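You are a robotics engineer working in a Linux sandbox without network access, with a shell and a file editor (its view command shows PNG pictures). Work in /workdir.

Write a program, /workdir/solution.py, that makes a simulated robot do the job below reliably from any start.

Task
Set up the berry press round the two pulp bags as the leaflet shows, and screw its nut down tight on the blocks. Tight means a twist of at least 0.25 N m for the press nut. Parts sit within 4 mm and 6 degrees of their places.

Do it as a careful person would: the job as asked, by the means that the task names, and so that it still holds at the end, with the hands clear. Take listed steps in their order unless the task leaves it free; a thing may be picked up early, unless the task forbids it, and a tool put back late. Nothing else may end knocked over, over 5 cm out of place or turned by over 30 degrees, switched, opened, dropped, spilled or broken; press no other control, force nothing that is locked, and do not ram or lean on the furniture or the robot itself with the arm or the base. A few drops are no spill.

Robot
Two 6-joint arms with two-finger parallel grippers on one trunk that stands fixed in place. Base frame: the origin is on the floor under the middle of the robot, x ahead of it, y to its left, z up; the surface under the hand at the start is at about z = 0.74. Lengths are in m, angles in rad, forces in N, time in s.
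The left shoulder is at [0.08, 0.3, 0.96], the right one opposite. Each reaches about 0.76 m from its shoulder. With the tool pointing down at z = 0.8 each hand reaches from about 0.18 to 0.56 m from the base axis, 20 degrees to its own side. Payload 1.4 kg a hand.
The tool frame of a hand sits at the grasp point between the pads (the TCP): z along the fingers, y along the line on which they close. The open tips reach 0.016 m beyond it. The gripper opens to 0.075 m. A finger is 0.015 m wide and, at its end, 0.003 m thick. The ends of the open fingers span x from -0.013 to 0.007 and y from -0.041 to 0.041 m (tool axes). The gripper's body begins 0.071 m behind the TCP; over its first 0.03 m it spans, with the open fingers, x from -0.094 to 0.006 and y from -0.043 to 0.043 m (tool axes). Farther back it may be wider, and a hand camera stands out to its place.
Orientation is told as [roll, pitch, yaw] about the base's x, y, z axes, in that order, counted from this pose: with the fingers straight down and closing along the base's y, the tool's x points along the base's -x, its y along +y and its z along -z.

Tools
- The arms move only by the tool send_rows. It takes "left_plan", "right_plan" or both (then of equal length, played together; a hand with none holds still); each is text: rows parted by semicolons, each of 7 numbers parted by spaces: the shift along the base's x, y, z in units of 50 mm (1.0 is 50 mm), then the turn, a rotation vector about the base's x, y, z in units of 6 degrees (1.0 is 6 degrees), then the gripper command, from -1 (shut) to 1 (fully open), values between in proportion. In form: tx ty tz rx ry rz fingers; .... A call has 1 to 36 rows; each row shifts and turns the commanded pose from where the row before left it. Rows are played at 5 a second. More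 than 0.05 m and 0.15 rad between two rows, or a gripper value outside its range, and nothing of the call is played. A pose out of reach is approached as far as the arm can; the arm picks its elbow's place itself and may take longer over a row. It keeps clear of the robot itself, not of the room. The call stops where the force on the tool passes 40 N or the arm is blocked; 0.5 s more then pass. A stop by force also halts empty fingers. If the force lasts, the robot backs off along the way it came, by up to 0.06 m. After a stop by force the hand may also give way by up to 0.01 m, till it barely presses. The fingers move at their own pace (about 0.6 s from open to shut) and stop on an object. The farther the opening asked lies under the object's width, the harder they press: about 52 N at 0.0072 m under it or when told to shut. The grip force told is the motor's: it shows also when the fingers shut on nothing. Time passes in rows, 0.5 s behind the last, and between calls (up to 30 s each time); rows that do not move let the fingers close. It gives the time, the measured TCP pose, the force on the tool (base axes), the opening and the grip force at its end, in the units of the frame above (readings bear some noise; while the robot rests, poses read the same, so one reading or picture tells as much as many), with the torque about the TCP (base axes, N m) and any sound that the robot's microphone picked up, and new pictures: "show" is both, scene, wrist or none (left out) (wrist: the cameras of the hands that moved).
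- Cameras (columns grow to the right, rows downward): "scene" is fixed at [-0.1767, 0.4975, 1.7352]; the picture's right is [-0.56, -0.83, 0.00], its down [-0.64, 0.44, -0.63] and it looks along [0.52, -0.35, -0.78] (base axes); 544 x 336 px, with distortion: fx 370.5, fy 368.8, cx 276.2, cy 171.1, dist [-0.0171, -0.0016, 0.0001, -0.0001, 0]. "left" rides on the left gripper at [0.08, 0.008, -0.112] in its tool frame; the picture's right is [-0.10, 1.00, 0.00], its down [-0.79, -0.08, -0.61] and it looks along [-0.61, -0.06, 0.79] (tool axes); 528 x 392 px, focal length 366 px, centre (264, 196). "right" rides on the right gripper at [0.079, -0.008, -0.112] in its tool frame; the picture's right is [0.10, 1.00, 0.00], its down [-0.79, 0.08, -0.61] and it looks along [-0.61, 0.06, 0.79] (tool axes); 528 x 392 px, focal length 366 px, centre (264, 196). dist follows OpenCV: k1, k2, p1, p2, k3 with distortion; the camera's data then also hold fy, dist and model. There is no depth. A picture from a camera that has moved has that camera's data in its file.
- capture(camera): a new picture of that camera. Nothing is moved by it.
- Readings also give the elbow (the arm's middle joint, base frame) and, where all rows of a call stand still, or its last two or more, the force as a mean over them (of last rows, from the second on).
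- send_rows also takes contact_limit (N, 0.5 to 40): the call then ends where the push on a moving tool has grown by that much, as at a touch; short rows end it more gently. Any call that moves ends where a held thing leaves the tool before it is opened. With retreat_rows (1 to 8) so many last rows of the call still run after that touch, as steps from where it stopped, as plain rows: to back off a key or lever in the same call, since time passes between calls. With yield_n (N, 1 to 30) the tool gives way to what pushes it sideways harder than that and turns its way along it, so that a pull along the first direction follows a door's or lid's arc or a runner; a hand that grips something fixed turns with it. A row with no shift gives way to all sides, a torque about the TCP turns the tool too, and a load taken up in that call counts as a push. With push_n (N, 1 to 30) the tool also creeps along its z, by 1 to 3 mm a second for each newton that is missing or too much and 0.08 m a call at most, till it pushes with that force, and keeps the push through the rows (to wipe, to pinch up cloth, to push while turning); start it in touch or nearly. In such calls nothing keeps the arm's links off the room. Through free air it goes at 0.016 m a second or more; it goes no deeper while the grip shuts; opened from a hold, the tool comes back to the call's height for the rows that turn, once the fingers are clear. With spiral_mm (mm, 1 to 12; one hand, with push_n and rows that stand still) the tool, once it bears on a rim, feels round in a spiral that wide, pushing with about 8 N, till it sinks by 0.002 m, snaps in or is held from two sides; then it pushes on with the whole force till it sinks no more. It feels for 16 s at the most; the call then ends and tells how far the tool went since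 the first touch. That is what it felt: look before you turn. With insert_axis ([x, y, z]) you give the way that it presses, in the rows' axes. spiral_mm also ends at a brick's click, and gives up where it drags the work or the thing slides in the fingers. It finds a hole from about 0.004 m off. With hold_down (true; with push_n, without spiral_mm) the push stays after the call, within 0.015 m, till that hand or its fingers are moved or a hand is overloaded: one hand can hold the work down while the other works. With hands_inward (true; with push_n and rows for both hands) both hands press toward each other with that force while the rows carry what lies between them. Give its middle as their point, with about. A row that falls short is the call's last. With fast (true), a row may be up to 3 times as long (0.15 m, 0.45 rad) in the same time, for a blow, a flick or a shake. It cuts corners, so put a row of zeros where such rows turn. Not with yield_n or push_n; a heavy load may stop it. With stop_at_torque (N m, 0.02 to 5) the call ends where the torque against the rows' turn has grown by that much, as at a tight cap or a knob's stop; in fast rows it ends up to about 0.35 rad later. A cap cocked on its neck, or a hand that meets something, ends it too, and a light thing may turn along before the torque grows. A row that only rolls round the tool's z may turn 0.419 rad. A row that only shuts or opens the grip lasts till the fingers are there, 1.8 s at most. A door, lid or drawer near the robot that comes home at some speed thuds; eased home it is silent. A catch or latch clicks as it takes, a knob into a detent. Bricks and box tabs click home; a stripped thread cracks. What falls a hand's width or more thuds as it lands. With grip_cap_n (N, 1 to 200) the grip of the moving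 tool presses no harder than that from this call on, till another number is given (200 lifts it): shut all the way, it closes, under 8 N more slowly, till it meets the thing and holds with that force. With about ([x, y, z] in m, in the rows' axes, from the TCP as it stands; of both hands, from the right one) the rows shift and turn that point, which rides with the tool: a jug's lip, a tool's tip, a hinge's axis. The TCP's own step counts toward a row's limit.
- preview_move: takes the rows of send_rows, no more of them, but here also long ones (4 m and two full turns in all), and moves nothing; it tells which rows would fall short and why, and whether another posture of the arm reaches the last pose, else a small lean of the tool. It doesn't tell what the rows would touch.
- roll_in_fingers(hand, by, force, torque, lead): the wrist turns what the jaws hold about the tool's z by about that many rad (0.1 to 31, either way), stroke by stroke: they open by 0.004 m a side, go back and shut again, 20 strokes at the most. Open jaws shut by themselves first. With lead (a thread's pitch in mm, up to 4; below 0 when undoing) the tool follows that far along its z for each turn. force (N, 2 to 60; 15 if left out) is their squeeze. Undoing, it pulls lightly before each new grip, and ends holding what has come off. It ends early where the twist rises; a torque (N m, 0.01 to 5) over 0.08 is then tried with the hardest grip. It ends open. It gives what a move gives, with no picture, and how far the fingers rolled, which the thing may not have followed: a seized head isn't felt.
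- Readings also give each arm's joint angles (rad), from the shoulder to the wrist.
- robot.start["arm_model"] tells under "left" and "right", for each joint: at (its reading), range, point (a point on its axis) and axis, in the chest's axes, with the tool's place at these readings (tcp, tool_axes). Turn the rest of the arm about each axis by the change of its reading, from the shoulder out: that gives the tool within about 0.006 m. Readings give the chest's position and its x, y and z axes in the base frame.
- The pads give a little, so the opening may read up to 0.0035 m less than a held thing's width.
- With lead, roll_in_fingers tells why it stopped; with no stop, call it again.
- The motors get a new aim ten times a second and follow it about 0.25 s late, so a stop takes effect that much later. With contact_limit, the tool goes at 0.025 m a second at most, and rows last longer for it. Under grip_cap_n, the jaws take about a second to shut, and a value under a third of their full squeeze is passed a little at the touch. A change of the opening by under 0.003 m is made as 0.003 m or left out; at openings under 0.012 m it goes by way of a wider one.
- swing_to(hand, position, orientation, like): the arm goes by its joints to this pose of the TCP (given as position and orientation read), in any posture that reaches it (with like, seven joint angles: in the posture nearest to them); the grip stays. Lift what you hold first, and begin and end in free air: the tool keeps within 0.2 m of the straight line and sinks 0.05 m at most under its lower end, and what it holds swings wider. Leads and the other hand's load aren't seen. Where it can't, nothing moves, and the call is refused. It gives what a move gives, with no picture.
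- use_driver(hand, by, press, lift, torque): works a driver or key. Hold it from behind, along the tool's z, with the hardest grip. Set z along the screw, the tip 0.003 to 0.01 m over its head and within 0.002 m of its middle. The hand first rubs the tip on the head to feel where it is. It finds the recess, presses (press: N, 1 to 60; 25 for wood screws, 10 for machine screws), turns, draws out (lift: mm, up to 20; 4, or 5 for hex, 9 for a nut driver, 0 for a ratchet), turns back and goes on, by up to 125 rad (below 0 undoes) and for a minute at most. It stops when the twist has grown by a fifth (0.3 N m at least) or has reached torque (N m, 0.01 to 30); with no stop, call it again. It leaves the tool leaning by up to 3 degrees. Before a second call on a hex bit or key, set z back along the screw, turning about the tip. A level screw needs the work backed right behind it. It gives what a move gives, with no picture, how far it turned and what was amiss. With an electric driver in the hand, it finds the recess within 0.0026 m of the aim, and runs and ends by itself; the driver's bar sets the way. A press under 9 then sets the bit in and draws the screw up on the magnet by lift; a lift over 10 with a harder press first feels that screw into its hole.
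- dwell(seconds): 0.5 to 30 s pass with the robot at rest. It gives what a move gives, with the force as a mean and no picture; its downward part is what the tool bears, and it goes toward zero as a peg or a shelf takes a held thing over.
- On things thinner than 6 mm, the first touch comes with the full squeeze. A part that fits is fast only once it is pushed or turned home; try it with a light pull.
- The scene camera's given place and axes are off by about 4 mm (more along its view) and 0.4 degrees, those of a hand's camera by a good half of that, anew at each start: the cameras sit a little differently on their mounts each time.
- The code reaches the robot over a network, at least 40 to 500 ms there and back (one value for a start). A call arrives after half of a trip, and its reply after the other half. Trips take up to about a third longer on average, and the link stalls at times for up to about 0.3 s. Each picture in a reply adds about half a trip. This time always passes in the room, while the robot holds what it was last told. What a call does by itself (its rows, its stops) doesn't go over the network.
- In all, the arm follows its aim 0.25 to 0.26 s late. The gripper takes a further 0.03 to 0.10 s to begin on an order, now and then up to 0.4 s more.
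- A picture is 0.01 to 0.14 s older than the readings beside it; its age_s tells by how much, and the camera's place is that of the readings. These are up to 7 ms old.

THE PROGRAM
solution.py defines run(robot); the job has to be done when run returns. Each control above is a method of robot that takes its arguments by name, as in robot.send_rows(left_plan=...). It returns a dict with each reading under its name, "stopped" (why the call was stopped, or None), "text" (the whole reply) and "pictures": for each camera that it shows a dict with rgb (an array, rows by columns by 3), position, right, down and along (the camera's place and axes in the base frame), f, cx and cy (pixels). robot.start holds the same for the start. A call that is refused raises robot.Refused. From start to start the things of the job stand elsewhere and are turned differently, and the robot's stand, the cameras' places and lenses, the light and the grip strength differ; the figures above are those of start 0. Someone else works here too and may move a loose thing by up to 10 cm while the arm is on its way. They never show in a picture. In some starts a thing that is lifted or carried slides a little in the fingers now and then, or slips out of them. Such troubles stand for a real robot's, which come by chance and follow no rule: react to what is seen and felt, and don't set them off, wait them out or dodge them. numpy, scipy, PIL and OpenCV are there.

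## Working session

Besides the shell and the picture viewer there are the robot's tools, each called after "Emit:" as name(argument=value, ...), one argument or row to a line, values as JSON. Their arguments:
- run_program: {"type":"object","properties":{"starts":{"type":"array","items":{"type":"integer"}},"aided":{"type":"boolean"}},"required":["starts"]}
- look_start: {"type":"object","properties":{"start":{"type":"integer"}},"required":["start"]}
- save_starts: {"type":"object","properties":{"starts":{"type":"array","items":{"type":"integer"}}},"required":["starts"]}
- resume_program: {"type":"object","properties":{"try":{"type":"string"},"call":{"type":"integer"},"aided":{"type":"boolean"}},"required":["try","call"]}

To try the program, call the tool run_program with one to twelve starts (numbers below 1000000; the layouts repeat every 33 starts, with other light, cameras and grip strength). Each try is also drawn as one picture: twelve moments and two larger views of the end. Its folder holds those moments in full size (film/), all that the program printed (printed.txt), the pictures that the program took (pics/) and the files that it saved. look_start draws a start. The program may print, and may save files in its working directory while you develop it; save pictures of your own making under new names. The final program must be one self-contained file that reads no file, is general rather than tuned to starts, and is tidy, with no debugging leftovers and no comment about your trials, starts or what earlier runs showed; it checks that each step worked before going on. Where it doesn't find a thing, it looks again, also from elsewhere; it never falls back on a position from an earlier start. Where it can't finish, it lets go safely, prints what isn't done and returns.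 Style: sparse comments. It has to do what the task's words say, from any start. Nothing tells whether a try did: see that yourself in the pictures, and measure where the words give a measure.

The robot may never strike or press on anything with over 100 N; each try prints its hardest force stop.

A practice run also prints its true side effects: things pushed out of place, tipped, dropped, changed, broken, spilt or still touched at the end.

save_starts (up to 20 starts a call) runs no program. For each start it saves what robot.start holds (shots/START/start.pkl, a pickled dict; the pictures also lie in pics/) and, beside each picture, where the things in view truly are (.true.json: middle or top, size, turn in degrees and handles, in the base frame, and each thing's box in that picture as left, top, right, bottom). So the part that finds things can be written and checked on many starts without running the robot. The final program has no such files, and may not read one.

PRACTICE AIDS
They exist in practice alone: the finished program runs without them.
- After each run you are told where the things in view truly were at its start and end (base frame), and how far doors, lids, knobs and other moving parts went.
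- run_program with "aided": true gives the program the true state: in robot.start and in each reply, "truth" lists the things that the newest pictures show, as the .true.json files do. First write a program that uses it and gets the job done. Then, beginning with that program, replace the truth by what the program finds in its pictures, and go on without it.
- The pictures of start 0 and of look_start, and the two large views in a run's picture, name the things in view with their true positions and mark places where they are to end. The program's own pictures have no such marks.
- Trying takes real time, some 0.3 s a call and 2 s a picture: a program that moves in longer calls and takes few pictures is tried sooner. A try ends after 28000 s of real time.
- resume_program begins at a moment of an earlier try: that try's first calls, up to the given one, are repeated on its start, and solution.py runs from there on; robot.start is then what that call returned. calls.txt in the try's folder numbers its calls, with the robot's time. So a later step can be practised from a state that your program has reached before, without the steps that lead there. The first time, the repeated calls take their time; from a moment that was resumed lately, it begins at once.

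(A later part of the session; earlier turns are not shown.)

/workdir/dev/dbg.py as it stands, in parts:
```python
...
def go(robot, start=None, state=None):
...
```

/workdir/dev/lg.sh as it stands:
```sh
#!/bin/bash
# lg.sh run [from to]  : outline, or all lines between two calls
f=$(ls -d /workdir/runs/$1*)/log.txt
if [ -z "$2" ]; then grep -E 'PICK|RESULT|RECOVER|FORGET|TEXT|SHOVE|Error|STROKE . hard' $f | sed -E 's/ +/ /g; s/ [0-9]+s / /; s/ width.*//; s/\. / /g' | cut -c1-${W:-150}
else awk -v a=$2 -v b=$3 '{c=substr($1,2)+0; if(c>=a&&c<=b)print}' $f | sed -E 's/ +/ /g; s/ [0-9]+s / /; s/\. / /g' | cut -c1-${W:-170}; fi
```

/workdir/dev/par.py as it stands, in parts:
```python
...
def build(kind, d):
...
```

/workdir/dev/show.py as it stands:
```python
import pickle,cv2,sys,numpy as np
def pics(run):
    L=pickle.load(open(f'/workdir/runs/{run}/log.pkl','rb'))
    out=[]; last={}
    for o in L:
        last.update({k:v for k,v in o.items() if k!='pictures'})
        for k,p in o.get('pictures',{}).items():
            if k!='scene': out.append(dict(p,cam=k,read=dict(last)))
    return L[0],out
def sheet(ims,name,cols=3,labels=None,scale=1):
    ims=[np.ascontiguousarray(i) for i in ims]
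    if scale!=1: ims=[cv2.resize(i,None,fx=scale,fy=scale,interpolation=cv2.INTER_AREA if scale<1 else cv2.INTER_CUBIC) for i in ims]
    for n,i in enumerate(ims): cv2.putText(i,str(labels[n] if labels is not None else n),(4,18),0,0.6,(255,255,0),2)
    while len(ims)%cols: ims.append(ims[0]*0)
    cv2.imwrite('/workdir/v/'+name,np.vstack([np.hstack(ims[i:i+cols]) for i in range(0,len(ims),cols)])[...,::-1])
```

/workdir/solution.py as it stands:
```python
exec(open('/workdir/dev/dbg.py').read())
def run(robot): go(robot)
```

```bash
cd /workdir; cat src/p92_job.py; cat dev/lib.py | head -30
```

```text
# ---------------------------------------------------------------- the job

# postures of the left arm, high over the table, from which the two cameras between them see all of it
TOUR = np.array([[0.2, -0.08, 1.71, 1.36, 1.75, 0.61], [-0.17, 0.09, 1.49, 1.37, 0.98, 1.44],
                 [-0.14, -0.21, 1.59, 1.32, 1.48, 1.72], [-0.46, 0.39, 0.99, 1.32, 1.54, 1.77],
                 [-0.42, 0.23, 1.27, 1.36, 1.72, 0.57], [-0.47, -0.11, 1.82, 1.31, 1.31, -1.43]])
PARTS = dict(leaflet=1, bag=2, half=2, holder=1, board=2, block=2, nut=1, staple=2)
GRIP_FORCE = dict(bag=30, half=45, staple=25, board=30, block=30, nut=40)
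FRESH_GRIP = spread(1, (1.5, 1, 1.5))
SLIDE = spread((2, 0.3, 2), (0.5, 3, 0.5))
LET_GO = spread((2, 2, 1.2), (1.2, 1.2, 3))
JOSTLED = spread((0.7, 0.7, 0.1), (0.1, 0.1, 0.7))
TOUCH, TIGHTENING_FORCE = 24, 14.5


class Job:
    def __init__(self, robot):
        self.driver = Driver(robot)
        self.arms = self.driver.arms
        self.scene = Scene(self.arms)
        self.planner = Planner(self.scene)
        self.hints = {kind: [] for kind in PARTS}
        self.cranking, self.tight = None, False

    def other(self, arm):
        return self.arms[arm is self.arms[0]]

    # ------------------------------------------------------------ moving

    def follow(self, arm, corners, pace, look=False, origin=None, **options):
        reply = self.driver.play({arm: self.driver.paced(arm, corners, pace, origin)}, 3, look=look, **options)
        if arm.load and arm.opening < 0.003:
            self.lose(arm.load, f"slipped from the {arm.side} hand")
        if reply["halted"]:
            raise Setback(f"the {arm.side} arm was stopped")
        return reply["shots"]

    def travel(self, arm, goal, look=False):
        corners = self.planner.route(arm, goal)
        if corners is None and self.park(self.other(arm)):
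            corners = self.planner.route(arm, goal)
        if corners is None:
            raise Setback(f"the {arm.side} arm has no clear way")
        return self.follow(arm, corners, 0.03, look)

    def park(self, arm):
        if np.abs(arm.q - arm.own(TOUR[0])).max() < 0.1:
            return False
        self.travel(arm, arm.own(TOUR[0]))
        return True

    def slide(self, arm, T, pace=0.01, look=False, **options):
        """Moves the hand in a straight line to its true pose T."""
        q = arm.reach(between(arm.hand(), T, 5))[1:]
        if arm.slack(q).min() < -0.06:
            raise Setback(f"the {arm.side} arm can't reach")
        return self.follow(arm, q, pace, look, **options)

    def rise(self, arm, height=LIFT[2], look=False):
        return self.follow(arm, [arm.raised(arm.q, h, 0) for h in np.linspace(0, height, 5)[1:]], 0.01, look)

    def settle(self, arm, T, within=0.0015):
        for tries in range(4):
            error = gap(arm.hand(), T)
            if tries > 1 and norm(error[:3]) > 0.007:
                raise Setback(f"the {arm.side} hand is blocked")
            if tries == 3 or norm(error[:3]) + 0.04 * norm(error[3:]) < within:
                break
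            self.slide(arm, T, 0.005)

    # ------------------------------------------------------------ looking

    def see(self, shots):
        """Takes pictures into the estimate, and returns each thing's best fit."""
        fits = [self.scene.observe(shot) for shot in shots]
        return {t: max((f[t] for f in fits), key=lambda fit: (fit.good, fit.count), default=Fit()) for t in self.scene.things}

    def mind(self, arm, shots):
        """Follows the load. That it has slid in the fingers is believed only if it makes for a clearly better fit."""
        scene, thing, tries = self.scene, arm.load, []
        before, about = scene.state(), carried(thing.T[:3, 3])
        for doubt, handicap in ((0.02, 0), (1, 0.04), (16, 0.1)):
            scene.restore(before)
            scene.loosen(thing, doubt * about @ SLIDE @ about.T)
            fit = self.see(shots)[thing]
            tries.append((fit.edges - handicap, fit, scene.state()))
            if fit.count < 15 or fit.good and fit.edges > (0.5 if doubt >= 1 else 0.72):
                break
        _, fit, state = max(tries, key=lambda tried: tried[0])
        scene.restore(state)
        if not fit.good and fit.count >= 40:
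            raise Setback(f"the {thing.kind} has shifted in the {arm.side} hand")

    def lose(self, thing, why):
        self.forget(thing)
        raise Setback(f"the {thing.kind} {why}")

    def forget(self, thing):
        self.hints[thing.kind] = [thing.where()]
        if thing.holder:
            thing.holder.load = None
        self.scene.things.remove(thing)
        if thing.kind == "holder":
            self.scene.things = [t for t in self.scene.things if t.kind != "staple" or norm(t.middle() - thing.middle()) > 0.05]

    def watch(self, arm, thing, busy=None):
        q = self.planner.watching(arm, thing, busy)
        arm.asked = 0
        return [] if q is None else self.travel(arm, q, True)

    def tour(self, jitter):
        shots = []
        for arm in self.arms:
            arm.asked = 0
            if self.scene.table is not None:
                self.park(arm)
        for q in TOUR + jitter * self.planner.rng.uniform(-1, 1, TOUR.shape) * (0.1, 0, 0, 0.1, 0.25, 0.25):
            paths = {arm: self.driver.paced(arm, [arm.own(q)], 0.035) for arm in self.arms}
            shots += self.driver.play(paths, 3, look=True)["shots"]
        return shots

    def missing(self):
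        return [kind for kind, count in PARTS.items() for _ in range(count - len(self.scene.of(kind)))]

    def survey(self):
        """Looks the table over, drops the things that are no longer where they were, and finds all that is missing."""
        scene, shots = self.scene, []
        for attempt in range(3):
            fresh, first = self.tour(attempt > 0), scene.table is None
            shots = fresh + shots[:12]
            if first:
                find_press(scene, shots)
                if not scene.things:
                    continue
            else:
                for thing in scene.things[1:]:
                    scene.loosen(thing, JOSTLED)
                fits = [scene.observe(shot) for shot in fresh]
                for thing in scene.things[1:]:
                    if thing in scene.things and sum(int(f[thing].bad) - int(f[thing].good) for f in fits) > 0:
                        self.forget(thing)
            hull = Hull(scene, shots)
            scene.table = hull.table() if first else scene.table
            for thing in scene.things:
                hull.clear(thing.shape, thing.T)
            found = [self.find(shots, hull, kind) for kind in self.missing()]
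            if first:
                recalibrate(scene, shots)
            elif any(found):
                self.see(shots)
            count_staves(scene, shots)
            if not self.missing() or attempt and self.missing() == ["leaflet"]:
                return
        raise Setback("not found: " + ", ".join(self.missing() if scene.things else ["press"]))

    def find(self, shots, hull, kind):
        scene, hints = self.scene, list(self.hints[kind])
        if kind == "staple":
            hints += [holder.T @ pose(p=(x * MM, 0, 4 * MM)) for holder in scene.of("holder") for x in SEATS]
        if kind in PLACES and self.hints[kind]:
            hints += [place_of(scene, kind, side) for side in free_sides(scene, kind)]
        loaded = kind == "holder" and not scene.of("staple")
        thing = find_part(scene, shots, hull, "loaded_holder" if loaded else kind, hints)
        if thing:
            thing.kind, thing.shape = kind, SHAPES[kind]
        return thing

    # ------------------------------------------------------------ handling

    def approach(self, arm, thing, target, above=LIFT):
        """Brings the hand over a tool pose that goes with a thing, and makes sure that nothing there has been moved."""
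        self.park(self.other(arm))
        self.scene.loosen(thing, spread((3, 3, 0), (0, 0, 2)))
        fits = self.see(self.travel(arm, arm.reach(shifted(target(), above)), True))
        if not fits[thing].good and not fits[thing].bad:
            fits[thing] = self.see(self.watch(self.other(arm), thing, arm.reach(target())))[thing]
        for near, fit in fits.items():
            loose = near.kind in GRIPS and not near.side and norm(near.middle() - thing.middle()) < 0.15
            if not fit.good if near is thing else loose and fit.gone:
                self.lose(near, "is not where it was")
        self.settle(arm, shifted(target(), above), 0.003)

    def pick(self, arm, thing, grip, width, above=LIFT):
        target = lambda: thing.T @ grip
        costs = self.planner.hold_costs(arm, thing, target()[None], width[None], [above])
        arm.asked = min(width + PICK_GAPS[costs.argmin()], WIDEST)
        self.approach(arm, thing, target, above)
        shots = self.slide(arm, target(), 0.007, True, contact_limit=TOUCH)
        if norm(gap(arm.hand(), target())[:3]) > 0.008:
            raise Setback(f"the {arm.side} hand can't get down to the {thing.kind}")
        if self.see(shots)[thing].gone:
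            self.lose(thing, "is not where it was")
        self.settle(arm, target(), 0.002)
        self.driver.jaws(arm, 0, 6, grip_cap_n=GRIP_FORCE[thing.kind])
        if abs(arm.opening - width) > 0.008 or arm.opening < 0.003:
            self.driver.jaws(arm, width + PICK_GAPS[-1], 4)
            self.lose(thing, "was not gripped")
        along_pads = gap(pose(), inv(target()) @ arm.hand()) * (1, 0, 1, 0, 1, 0)
        held = inv(grip @ nudged(pose(), along_pads))
        arm.load, about = thing, carried(held[:3, 3])
        self.scene.put(thing, held, about @ FRESH_GRIP @ about.T, arm)
        self.mind(arm, self.rise(arm, look=True))

    def put(self, arm, sites):
        """Sets the load down at the first of the sites, or at another if that suits the grip better."""
        thing, helper = arm.load, self.other(arm)
        target = lambda shift=0: shifted(site.where(), shift) @ inv(thing.T)
        for _ in range(2):
            site = self.planner.landing(arm, sites) or sites[0]
            self.mind(arm, self.travel(arm, arm.reach(target(site.entry[0])), True))
            q = arm.reach(target())[None]
            if arm.slack(q)[0] > -0.03 and self.planner.clearance(arm, q, arm.opening, [thing])[0] > 0.0015:
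                break
        else:
            raise Setback(f"the {thing.kind} can't be put down with this grip")
        watched = self.watch(helper, thing, arm.reach(target(site.entry[-1])))
        both = lambda shots: shots + [self.driver.capture(helper) for _ in watched]
        if watched:
            self.mind(arm, [self.driver.capture(arm)] + watched)
        for allowed in (0.004, 0.006, 0.008):
            self.mind(arm, both(self.slide(arm, target(site.entry[-1]), look=True)))
            self.settle(arm, target(site.entry[-1]))
            self.mind(arm, both(self.slide(arm, target(), 0.005, True, free=False)))
            error, height = gap(site.where(), thing.where()), gap(site.rest(), thing.where())[2]
            if (error[2] < allowed or thing.kind == "staple" and height < 0.016) and norm(error[3:]) < 7 * DEG:
                break
        else:
            raise Setback(f"the {thing.kind} doesn't go down")
        if norm(error[:2]) > 0.0015 and thing.kind != "staple":
            self.settle(arm, target(), 0.002)
        self.let_go(arm, nudged(site.rest(), gap(site.where(), thing.where()) * (1, 1, 0, 0, 0, 1)))
        for neighbour in self.scene.things:
            if neighbour.side:
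                self.scene.loosen(neighbour, JOSTLED)
        good = self.see(both(self.rise(arm, look=True)))[thing].good
        if not good or site.side and misfit(self.scene, thing, site.side) > 0.6:
            self.scene.loosen(thing, LET_GO)
            if not any([self.see(self.watch(a, thing))[thing].good for a in (arm, helper)]) and not good:
                self.lose(thing, "is not where it was put")

    def let_go(self, arm, T):
        thing, arm.load = arm.load, None
        self.scene.put(thing, T, LET_GO)
        self.follow(arm, [arm.q], 0.01, free=False)
        self.driver.jaws(arm, arm.opening + RELEASE_GAP + 0.001, 3)

    def set_upright(self, thing):
        """Takes a thing that has tumbled and lets it go low over the table, so that it tips back onto its foot."""
        plan = self.planner.righting(thing)
        if plan:
            arm, grip, width, T = plan
            self.pick(arm, thing, grip, width, (thing.T @ grip)[:3, :3] @ BACK_OFF)
            self.mind(arm, self.travel(arm, arm.reach(shifted(T @ inv(thing.T), LIFT)), True))
            self.slide(arm, T @ inv(thing.T), 0.007, free=False)
            self.let_go(arm, thing.where())
            self.slide(arm, arm.hand() @ pose(p=BACK_OFF), 0.005, free=False)
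            self.rise(arm)
        return bool(plan)

    def shove(self, thing):
        """Pushes or draws a thing that can't be gripped where it lies to a better place."""
        plan = self.planner.shove(thing)
        if plan:
            arm, tool, shift, on_top, outcome = plan
            touch, arm.asked = inv(thing.T) @ tool, 0
            self.approach(arm, thing, lambda: thing.T @ touch)
            self.slide(arm, shifted(thing.T @ touch, 0.004 * UP * on_top), 0.007, free=False)
            q = arm.reach(shifted(thing.T @ touch, np.linspace(0, 1, 9)[:, None] * shift))
            q += arm.give(q, TIP, DRAG_FORCE * on_top)
            self.follow(arm, q[:1], 0.005, free=False)
            self.follow(arm, q, 0.006, free=False, origin=q[0])
            self.slide(arm, shifted(arm.hand(), -0.006 * unit(shift) * (not on_top) + 0.01 * UP), free=False)
            self.rise(arm)
            thing.T = outcome
        return bool(plan)

    def review(self, kind):
        """Notes which parts of a kind sit in their places. A near miss passes once it has been tried again,
        and a part that others cover is seen too poorly to be judged closely."""
        covered = any(t.side for later in list(PLACES)[list(PLACES).index(kind) + 1:] for t in self.scene.of(later))
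        for thing in self.scene.of(kind):
            side = min((1, -1)[:PARTS[kind]], key=lambda side: misfit(self.scene, thing, side))
            limit = 2.0 if covered else 1.0 if thing.side else min(0.65 + 0.15 * thing.tries, 1.0)
            thing.side = side if misfit(self.scene, thing, side) < limit else None

    def install(self, kind):
        """Makes one move toward filling the places of a kind of part."""
        scene, sides = self.scene, free_sides(self.scene, kind)
        if kind == "staple" and 1 in sides:
            for thing in scene.of(kind):
                thing.side = None
        things = [t for t in scene.of(kind) if not t.side]
        astray = [(t, side) for t in things for side in sides if t.tries and misfit(scene, t, side) < 4]
        if astray:
            things, sides = [astray[0][0]], [astray[0][1]]
        sites = [s for side in sides[:2 if kind in HALF_ROUND else 1] for s in sites_of(scene, kind, side)]
        move = self.planner.choose(things, sites, stands_of(scene, kind))
        if move:
            arm, thing, grip, site = move
            self.pick(arm, thing, GRIPS[kind].T[grip], GRIPS[kind].width[grip])
            self.put(arm, [site] + [s for s in sites if s.side == site.side])
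            thing.tries += site.side is not None
        elif astray and misfit(scene, *astray[0]) < 1:
            things[0].side = sides[0]
        else:
            self.ready(things)
        self.review(kind)

    def ready(self, things):
        """Makes one of some things fit to be gripped, and looks for it again."""
        for thing in things:
            lying = apply(thing.T, thing.shape.verts)[:, 2].min() < TABLE + 0.0025
            if lying and (upset(thing.kind, thing.T[2, :3]) > 30 * DEG and self.set_upright(thing) or self.shove(thing)):
                self.forget(thing)
                return self.survey()
        raise Setback(f"no way to move a {things[0].kind} was found")

    # ------------------------------------------------------------ the nut

    def play(self, nut):
        """How far the nut still is above the blocks."""
        return nut.T[2, 3] - max(block.T[2, 3] for block in self.scene.of("block")) - BLOCK_HEIGHT * MM

    def stroke(self, nut, hard):
        """Pushes a handle round with the shut fingertips. Returns whether the nut held against the push."""
        plan = self.planner.stroke(nut, hard, self.cranking)
        if plan is None:
            raise Setback("the nut's handles can't be reached")
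        arm, R, start, touch, end = plan
        self.cranking, centre, radius = arm, nut.T[:3, 3], CRANK[0]
        tool = lambda a, ahead=0: pose(R, apply(flat(*centre, a), CRANK - ahead * Y) - R @ TIP)
        tip = lambda near: near + wrap(azimuth(apply(arm.hand(), TIP) - centre) - near)
        self.park(self.other(arm))
        arm.asked = 0
        self.travel(arm, arm.reach(shifted(tool(start), CRANK_LIFT)))
        free = max(end, touch - max(self.play(nut) - 1.2 * MM, 0) / PITCH * 2 * math.pi)
        self.slide(arm, tool(start))
        self.follow(arm, arm.reach(tool(np.linspace(start, free, 16))), 0.008, free=False)
        now, ahead, held = tip(free), 0.009, False
        while free > end and not held and (now > end or ahead > 0.009) and now > end - 30 * DEG:
            reply = self.driver.play({arm: arm.reach(tool(now, ahead))[None]}, 3, free=False)
            before, now = now, tip(now)
            force = np.dot(reply.get(arm.side + "_mean force", reply[arm.side + "_contact_force"]), turn(UP, now) @ Y)
            stalled = (before - now) * radius < 0.005
            held = reply["halted"] or stalled and (not hard or ahead > 0.055 or ahead > 0.03 and force > TIGHTENING_FORCE)
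            ahead = ahead + 0.004 if stalled else max(ahead - 0.004, 0.009)
        turned = max(touch - now, 0)
        nut.T = shifted(nut.T @ flat(0, 0, 0, -turned), -turned / (2 * math.pi) * PITCH * UP)
        self.scene.loosen(nut, spread((0.2, 0.2, 0.5), (0.2, 0.2, 8)))
        self.slide(arm, tool(now + 10 * DEG), free=False)
        if not self.see(self.rise(arm, CRANK_LIFT[2], True))[nut].good:
            self.lose(nut, "is not seen on the spindle")
        return held

    def screw_down(self):
        nut = self.scene.of("nut")[0]
        if self.stroke(nut, False) and self.stroke(nut, True):
            if self.play(nut) > 0.002:
                raise Setback("the nut sticks before it reaches the blocks")
            self.tight = True

    # ------------------------------------------------------------ the whole

    def recover(self):
        """Puts down what is held, lifts the hands clear and takes a fresh look."""
        for arm in self.arms:
            arm.bias = np.zeros(6)
            if arm.load:
                self.rise(arm)
                site = (self.planner.landing(arm, stands_of(self.scene, arm.load.kind))
                        or self.planner.landing(arm, self.planner.spots(arm.load)))
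                if site is None:
                    raise Setback(f"there is nowhere to put the {arm.load.kind} down")
                self.put(arm, [site])
            if self.scene.things and arm.hand()[2, 3] < TABLE + 0.12:
                self.rise(arm, TABLE + 0.13 - arm.hand()[2, 3])
        self.survey()

    def work(self):
        setbacks, unsure = [], True
        for _ in range(90):
            try:
                if unsure:
                    self.recover()
                    for kind in PLACES:
                        self.review(kind)
                unsure, kinds = False, [kind for kind in PLACES if free_sides(self.scene, kind)]
                if kinds:
                    self.install(kinds[0])
                elif not self.tight:
                    self.screw_down()
                else:
                    return
            except Setback as setback:
                print(f"Setback: {setback}.")
                setbacks, unsure = setbacks + [str(setback)], True
                for arm in self.arms:
                    self.planner.shunned[arm].append(arm.hand())
                if len(setbacks) > 14 or setbacks[-3:] == setbacks[-1:] * 3 and setbacks[-1].startswith("no"):
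                    return

    def withdraw(self):
        for arm in self.arms:
            try:
                if arm.load:
                    drop = apply(arm.load.where(), arm.load.shape.verts)[:, 2].min() - TABLE
                    self.driver.play({arm: self.driver.paced(arm, [arm.raised(arm.q, -drop, 0)], 0.005)}, free=False, contact_limit=12)
                    self.let_go(arm, arm.load.where())
                    self.rise(arm)
                if self.scene.things:
                    self.park(arm)
            except Setback as setback:
                print(f"Setback: {setback}.")

    def report(self):
        undone = [f"a {kind} is not in its place" for kind in PLACES for _ in free_sides(self.scene, kind)]
        undone += ["the nut is not tight"] * (not self.tight)
        print("Not done: " + "; ".join(undone) + "." if undone else "The press is set up and its nut is tight.")


def run(robot):
    job = Job(robot)
    job.work()
    job.withdraw()
    job.report()
import glob, pickle, json, sys, time
sys.path.insert(0,'/workdir/dev')
for _f in sorted(glob.glob('/workdir/src/p[0-9]*.py')): exec(compile(open(_f).read(),_f,'exec'))
from show import pics, sheet
np.set_printoptions(linewidth=200,precision=3,suppress=True)
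def overlay(view, eye, things, scale=2, gamma=0.8, solid=False):
    r = Render(view, eye, things)
    im = cv2.resize((255 * (view.rgb / 255.) ** gamma).astype(np.uint8), None, fx=scale, fy=scale, interpolation=cv2.INTER_CUBIC)
    if solid:
        m=cv2.resize(r.solid[r.face].astype(np.float32),im.shape[1::-1],interpolation=cv2.INTER_NEAREST)
        im[cv2.morphologyEx(m,cv2.MORPH_GRADIENT,np.ones((2,2)))>0]=(255,255,0)
    for k, (s, T) in enumerate(things):
        e = r.edges(k, 4.0)
        if e is None: continue
        for u, v in view.project(apply(inv(eye) @ T, e['points'])):
            cv2.circle(im, (int((u + .5) * scale * 8 - 4), int((v + .5) * scale * 8 - 4)), 7, (0, 255, 0), -1, cv2.LINE_AA, 3)
    return im
KIND={'pulp bag':'bag','basket half':'half','half-round board':'board','press block':'block','press nut':'nut','staple holder':'holder','brass staple':'staple','leaflet':'leaflet'}
class Fake:
    def __init__(s,start): s.start=start
def replay(run):
    L=pickle.load(open(f'/workdir/runs/{run}/log.pkl','rb')); d=Driver(Fake(L[0])); shots=[]; truth={}
    for o in L:
        for t in o.get('truth',[]): truth[t['name'],tuple(np.round(t['centre'],2))]=t
    sc=Scene(d.arms)
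    for o in L[1:]:
        if 'left_position' in o:
            for a in d.arms: a.update(o)
        for a in d.arms:
            if a.side in o.get('pictures',{}): shots.append(d.shot(a,o['pictures'][a.side]))
```

```bash
cd /workdir; for s in 12 26; do echo == $s; W=120 dev/lg.sh 025_start$s; done
```

```text
== 12
c0 RECOVER 
c22 PICK bag(552,62,771 y93 l0) left grip [34 34 50.] tilt 49
c41 RESULT bag [-2.2 -0.2 -0.3|0.9 0.1 -2.0] misfit 0.37
c41 SHOVE bag(689,-209,771 y-21 l0)
c50 SHOVED True bag(590,-308,771 y-21 l0)
c50 FORGET bag(590,-308,771 y-21 l0)
c57 PICK bag(601,-289,771 y-26 l0) right grip [ 36 -11 52.] tilt 28
c74 RESULT bag [-0.6 1.3 0.4|-0.8 0.0 -0.3] stop
c74 PICK bag(439,-357,772 y-36 l0) right grip [ 35 -26 50.] tilt 49
c76 FORGET block(367,-293,753 y-50 l0)
c76 RECOVER the block is not where it was
c84 PICK bag(439,-358,772 y-36 l0) right grip [ 34 -34 60.] tilt 42
c101 RESULT bag [-0.8 -0.1 -0.0|-0.8 1.3 0.9] misfit 0.30
c101 PICK half(532,-438,787 y-137 l0) right grip [ 69 -17 97.] tilt 7
c119 RESULT half [2.0 0.6 -0.2|-0.2 0.0 0.0] misfit 0.55
c119 PICK half(532,233,787 y171 l0) left grip [ 70 -11 98.] tilt 35
c138 RESULT half [0.3 -1.2 0.5|-0.1 -0.2 -0.1] misfit 0.29
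c138 PICK staple(282,-183,766 y83 l0) right grip [ 0 5 48.] tilt 4
c156 RESULT staple [-0.2 -0.5 -0.1|0.2 -0.2 -0.3] stop
c156 PICK staple(407,-119,857 y94 l0) right grip [ 0 3 50.] tilt 28
c174 RESULT staple [0.0 -0.4 -0.2|-0.2 0.2 -1.2] misfit 0.20
c174 PICK staple(276,-249,766 y84 l0) right grip [ 0 5 48.] tilt 4
c193 RESULT staple [-0.5 0.5 -0.3|0.1 -0.1 0.3] misfit 0.19
c193 PICK board(383,118,758 y73 l0) left grip [34 13 33.] tilt 56
c210 RESULT board [0.8 -0.1 -0.1|-0.1 -0.3 0.1] misfit 0.17
c210 PICK board(400,240,758 y78 l0) left grip [34 5 34.] tilt 0
c227 RESULT board [1.5 -0.2 0.2|0.1 -0.2 0.2] stop
c227 PICK board(409,245,758 y0 l0) right grip [ 34 -13 33.] tilt 56
c246 RESULT board [-0.1 -0.6 -0.3|-0.6 -0.4 -0.3] misfit 0.16
c246 PICK block(365,-437,753 y128 l1) right grip [-32 0 27.] tilt 14
c262 RESULT block [-0.3 -0.8 -0.0|-0.1 -1.2 0.9] misfit 0.25
c262 PICK block(333,-344,753 y-54 l0) right grip [32 0 27.] tilt 7
c279 RESULT block [1.4 0.1 -0.1|0.1 -1.7 0.3] misfit 0.28
c279 PICK nut(303,-73,759 y141 l0) right grip [ 3 0 28.] tilt 21
c298 RESULT nut [-0.2 0.3 -0.5|-0.1 -0.1 0.3] misfit 0.09
c382 STROKE l hard False play 0.47 nut(490,-118,927 y-110 l0) F [10, 10, 10, 10]
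c401 STROKE r hard False play 0.02 nut(490,-118,927 y176 l0) F [7, 7, 7, 2, 2, 5]
c419 STROKE r hard True play -0.06 nut(490,-118,927 y164 l0) F [7, 8, 10, 10, 9, 14, 15]
== 26
c0 RECOVER 
c6 PICK bag(563,125,771 y144 l0) right grip [34 34 60.] tilt 42
c28 RESULT bag [-1.1 1.1 0.3|0.7 0.6 -1.0] misfit 0.25
c28 SHOVE bag(692,-232,771 y-2 l0)
c36 SHOVED True bag(717,-262,771 y-38 l0)
c36 FORGET bag(717,-262,771 y-38 l0)
c43 PICK bag(726,-249,771 y-51 l0) right grip [ 35 -26 50.] tilt 49
c69 RESULT bag [-1.8 -1.2 0.3|0.3 0.8 0.7] misfit 0.41
c69 PICK half(530,-276,787 y-107 l0) right grip [ 69 -16 98.] tilt 14
c86 RESULT half [0.8 1.2 0.5|-0.0 -0.1 0.6] misfit 0.44
c86 PICK half(452,339,787 y-121 l0) left grip [ 43 -56 97.] tilt 49
c107 RESULT half [0.7 -0.5 1.0|-0.2 0.1 0.2] misfit 0.26
c107 PICK staple(388,-345,766 y98 l0) right grip [ 0 1 49.] tilt 44
c124 RESULT staple [0.9 -0.1 -0.3|0.0 -0.1 1.0] misfit 0.22
c124 PICK staple(379,-280,766 y97 l0) right grip [ 0 6 49.] tilt 12
c143 RESULT staple [-0.6 -0.4 0.2|0.2 -0.2 0.4] misfit 0.20
c143 PICK board(393,112,758 y-103 l0) right grip [ 34 -13 33.] tilt 56
c162 RESULT board [0.8 -0.9 0.1|0.0 0.0 -0.3] misfit 0.27
c162 PICK board(385,213,758 y-84 l0) left grip [34 -5 34.] tilt 0
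c182 RESULT board [1.2 0.5 -0.3|0.0 0.2 0.4] stop
c182 PICK board(394,241,758 y154 l0) right grip [34 13 33.] tilt 56
c199 RESULT board [-0.3 0.9 0.2|-0.5 -0.6 0.3] misfit 0.31
c199 PICK block(392,-152,753 y-3 l0) right grip [-30 0 26.] tilt 56
c218 RESULT block [0.2 -0.1 -0.0|-0.2 -0.2 0.3] misfit 0.06
c218 PICK block(642,-399,753 y-36 l0) right grip [-30 0 28.] tilt 35
c236 RESULT block [-0.8 0.9 0.1|-0.3 -1.4 -0.2] misfit 0.38
c236 PICK nut(336,-34,758 y71 l0) right grip [-2 0 27.] tilt 35
c252 RESULT nut [-0.2 0.2 -0.2|-0.3 -0.3 -0.0] misfit 0.07
c345 STROKE r hard True play -0.13 nut(542,-68,927 y40 l0) F [11, 11, 6, 13, 14, 15, 16]
```

```bash
cd /workdir; cat > dev/build.sh <<'E'
#!/bin/bash
# build.sh final|dev
cd /workdir
if [ "$1" = final ]; then cat $(ls src/p[0-9]*.py | sort) | cat -s | python3 -c "
import sys,re
s=sys.stdin.read()
s=re.sub(r'\n+(def |class |# -----)', r'\n\n\n\1', s)
s=re.sub(r'(# -----[^\n]*(?:\n#[^\n]*)*)\n\n\n', r'\1\n\n', s)
sys.stdout.write(s)" > solution.py
else rm -rf /workdir/frozen; printf "exec(open('/workdir/dev/dbg.py').read())\ndef run(robot): go(robot)\n" > solution.py; fi
wc -l solution.py
E
chmod +x dev/build.sh; ls runs/025_start12; cat runs/025_start12/printed.txt; tail -3 runs/025_start12/calls.txt
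```

```text
calls.txt
film
film.png
log.txt
mot.pkl
ov
pics
printed.txt
solution.py
st
start.pkl
Setback: the block is not where it was.
The press is set up and its nut is tight.
misfits bag 0.44 boa 0.13 boa 0.21 blo 0.39 nut 0.02 sta 0.15 sta 0.22 bag 0.45 blo 0.24 hal 0.19 hal 0.50 | real 1759s
418 1242.0 s send_rows
419 1244.4 s send_rows
420 1248.6 s send_rows
```

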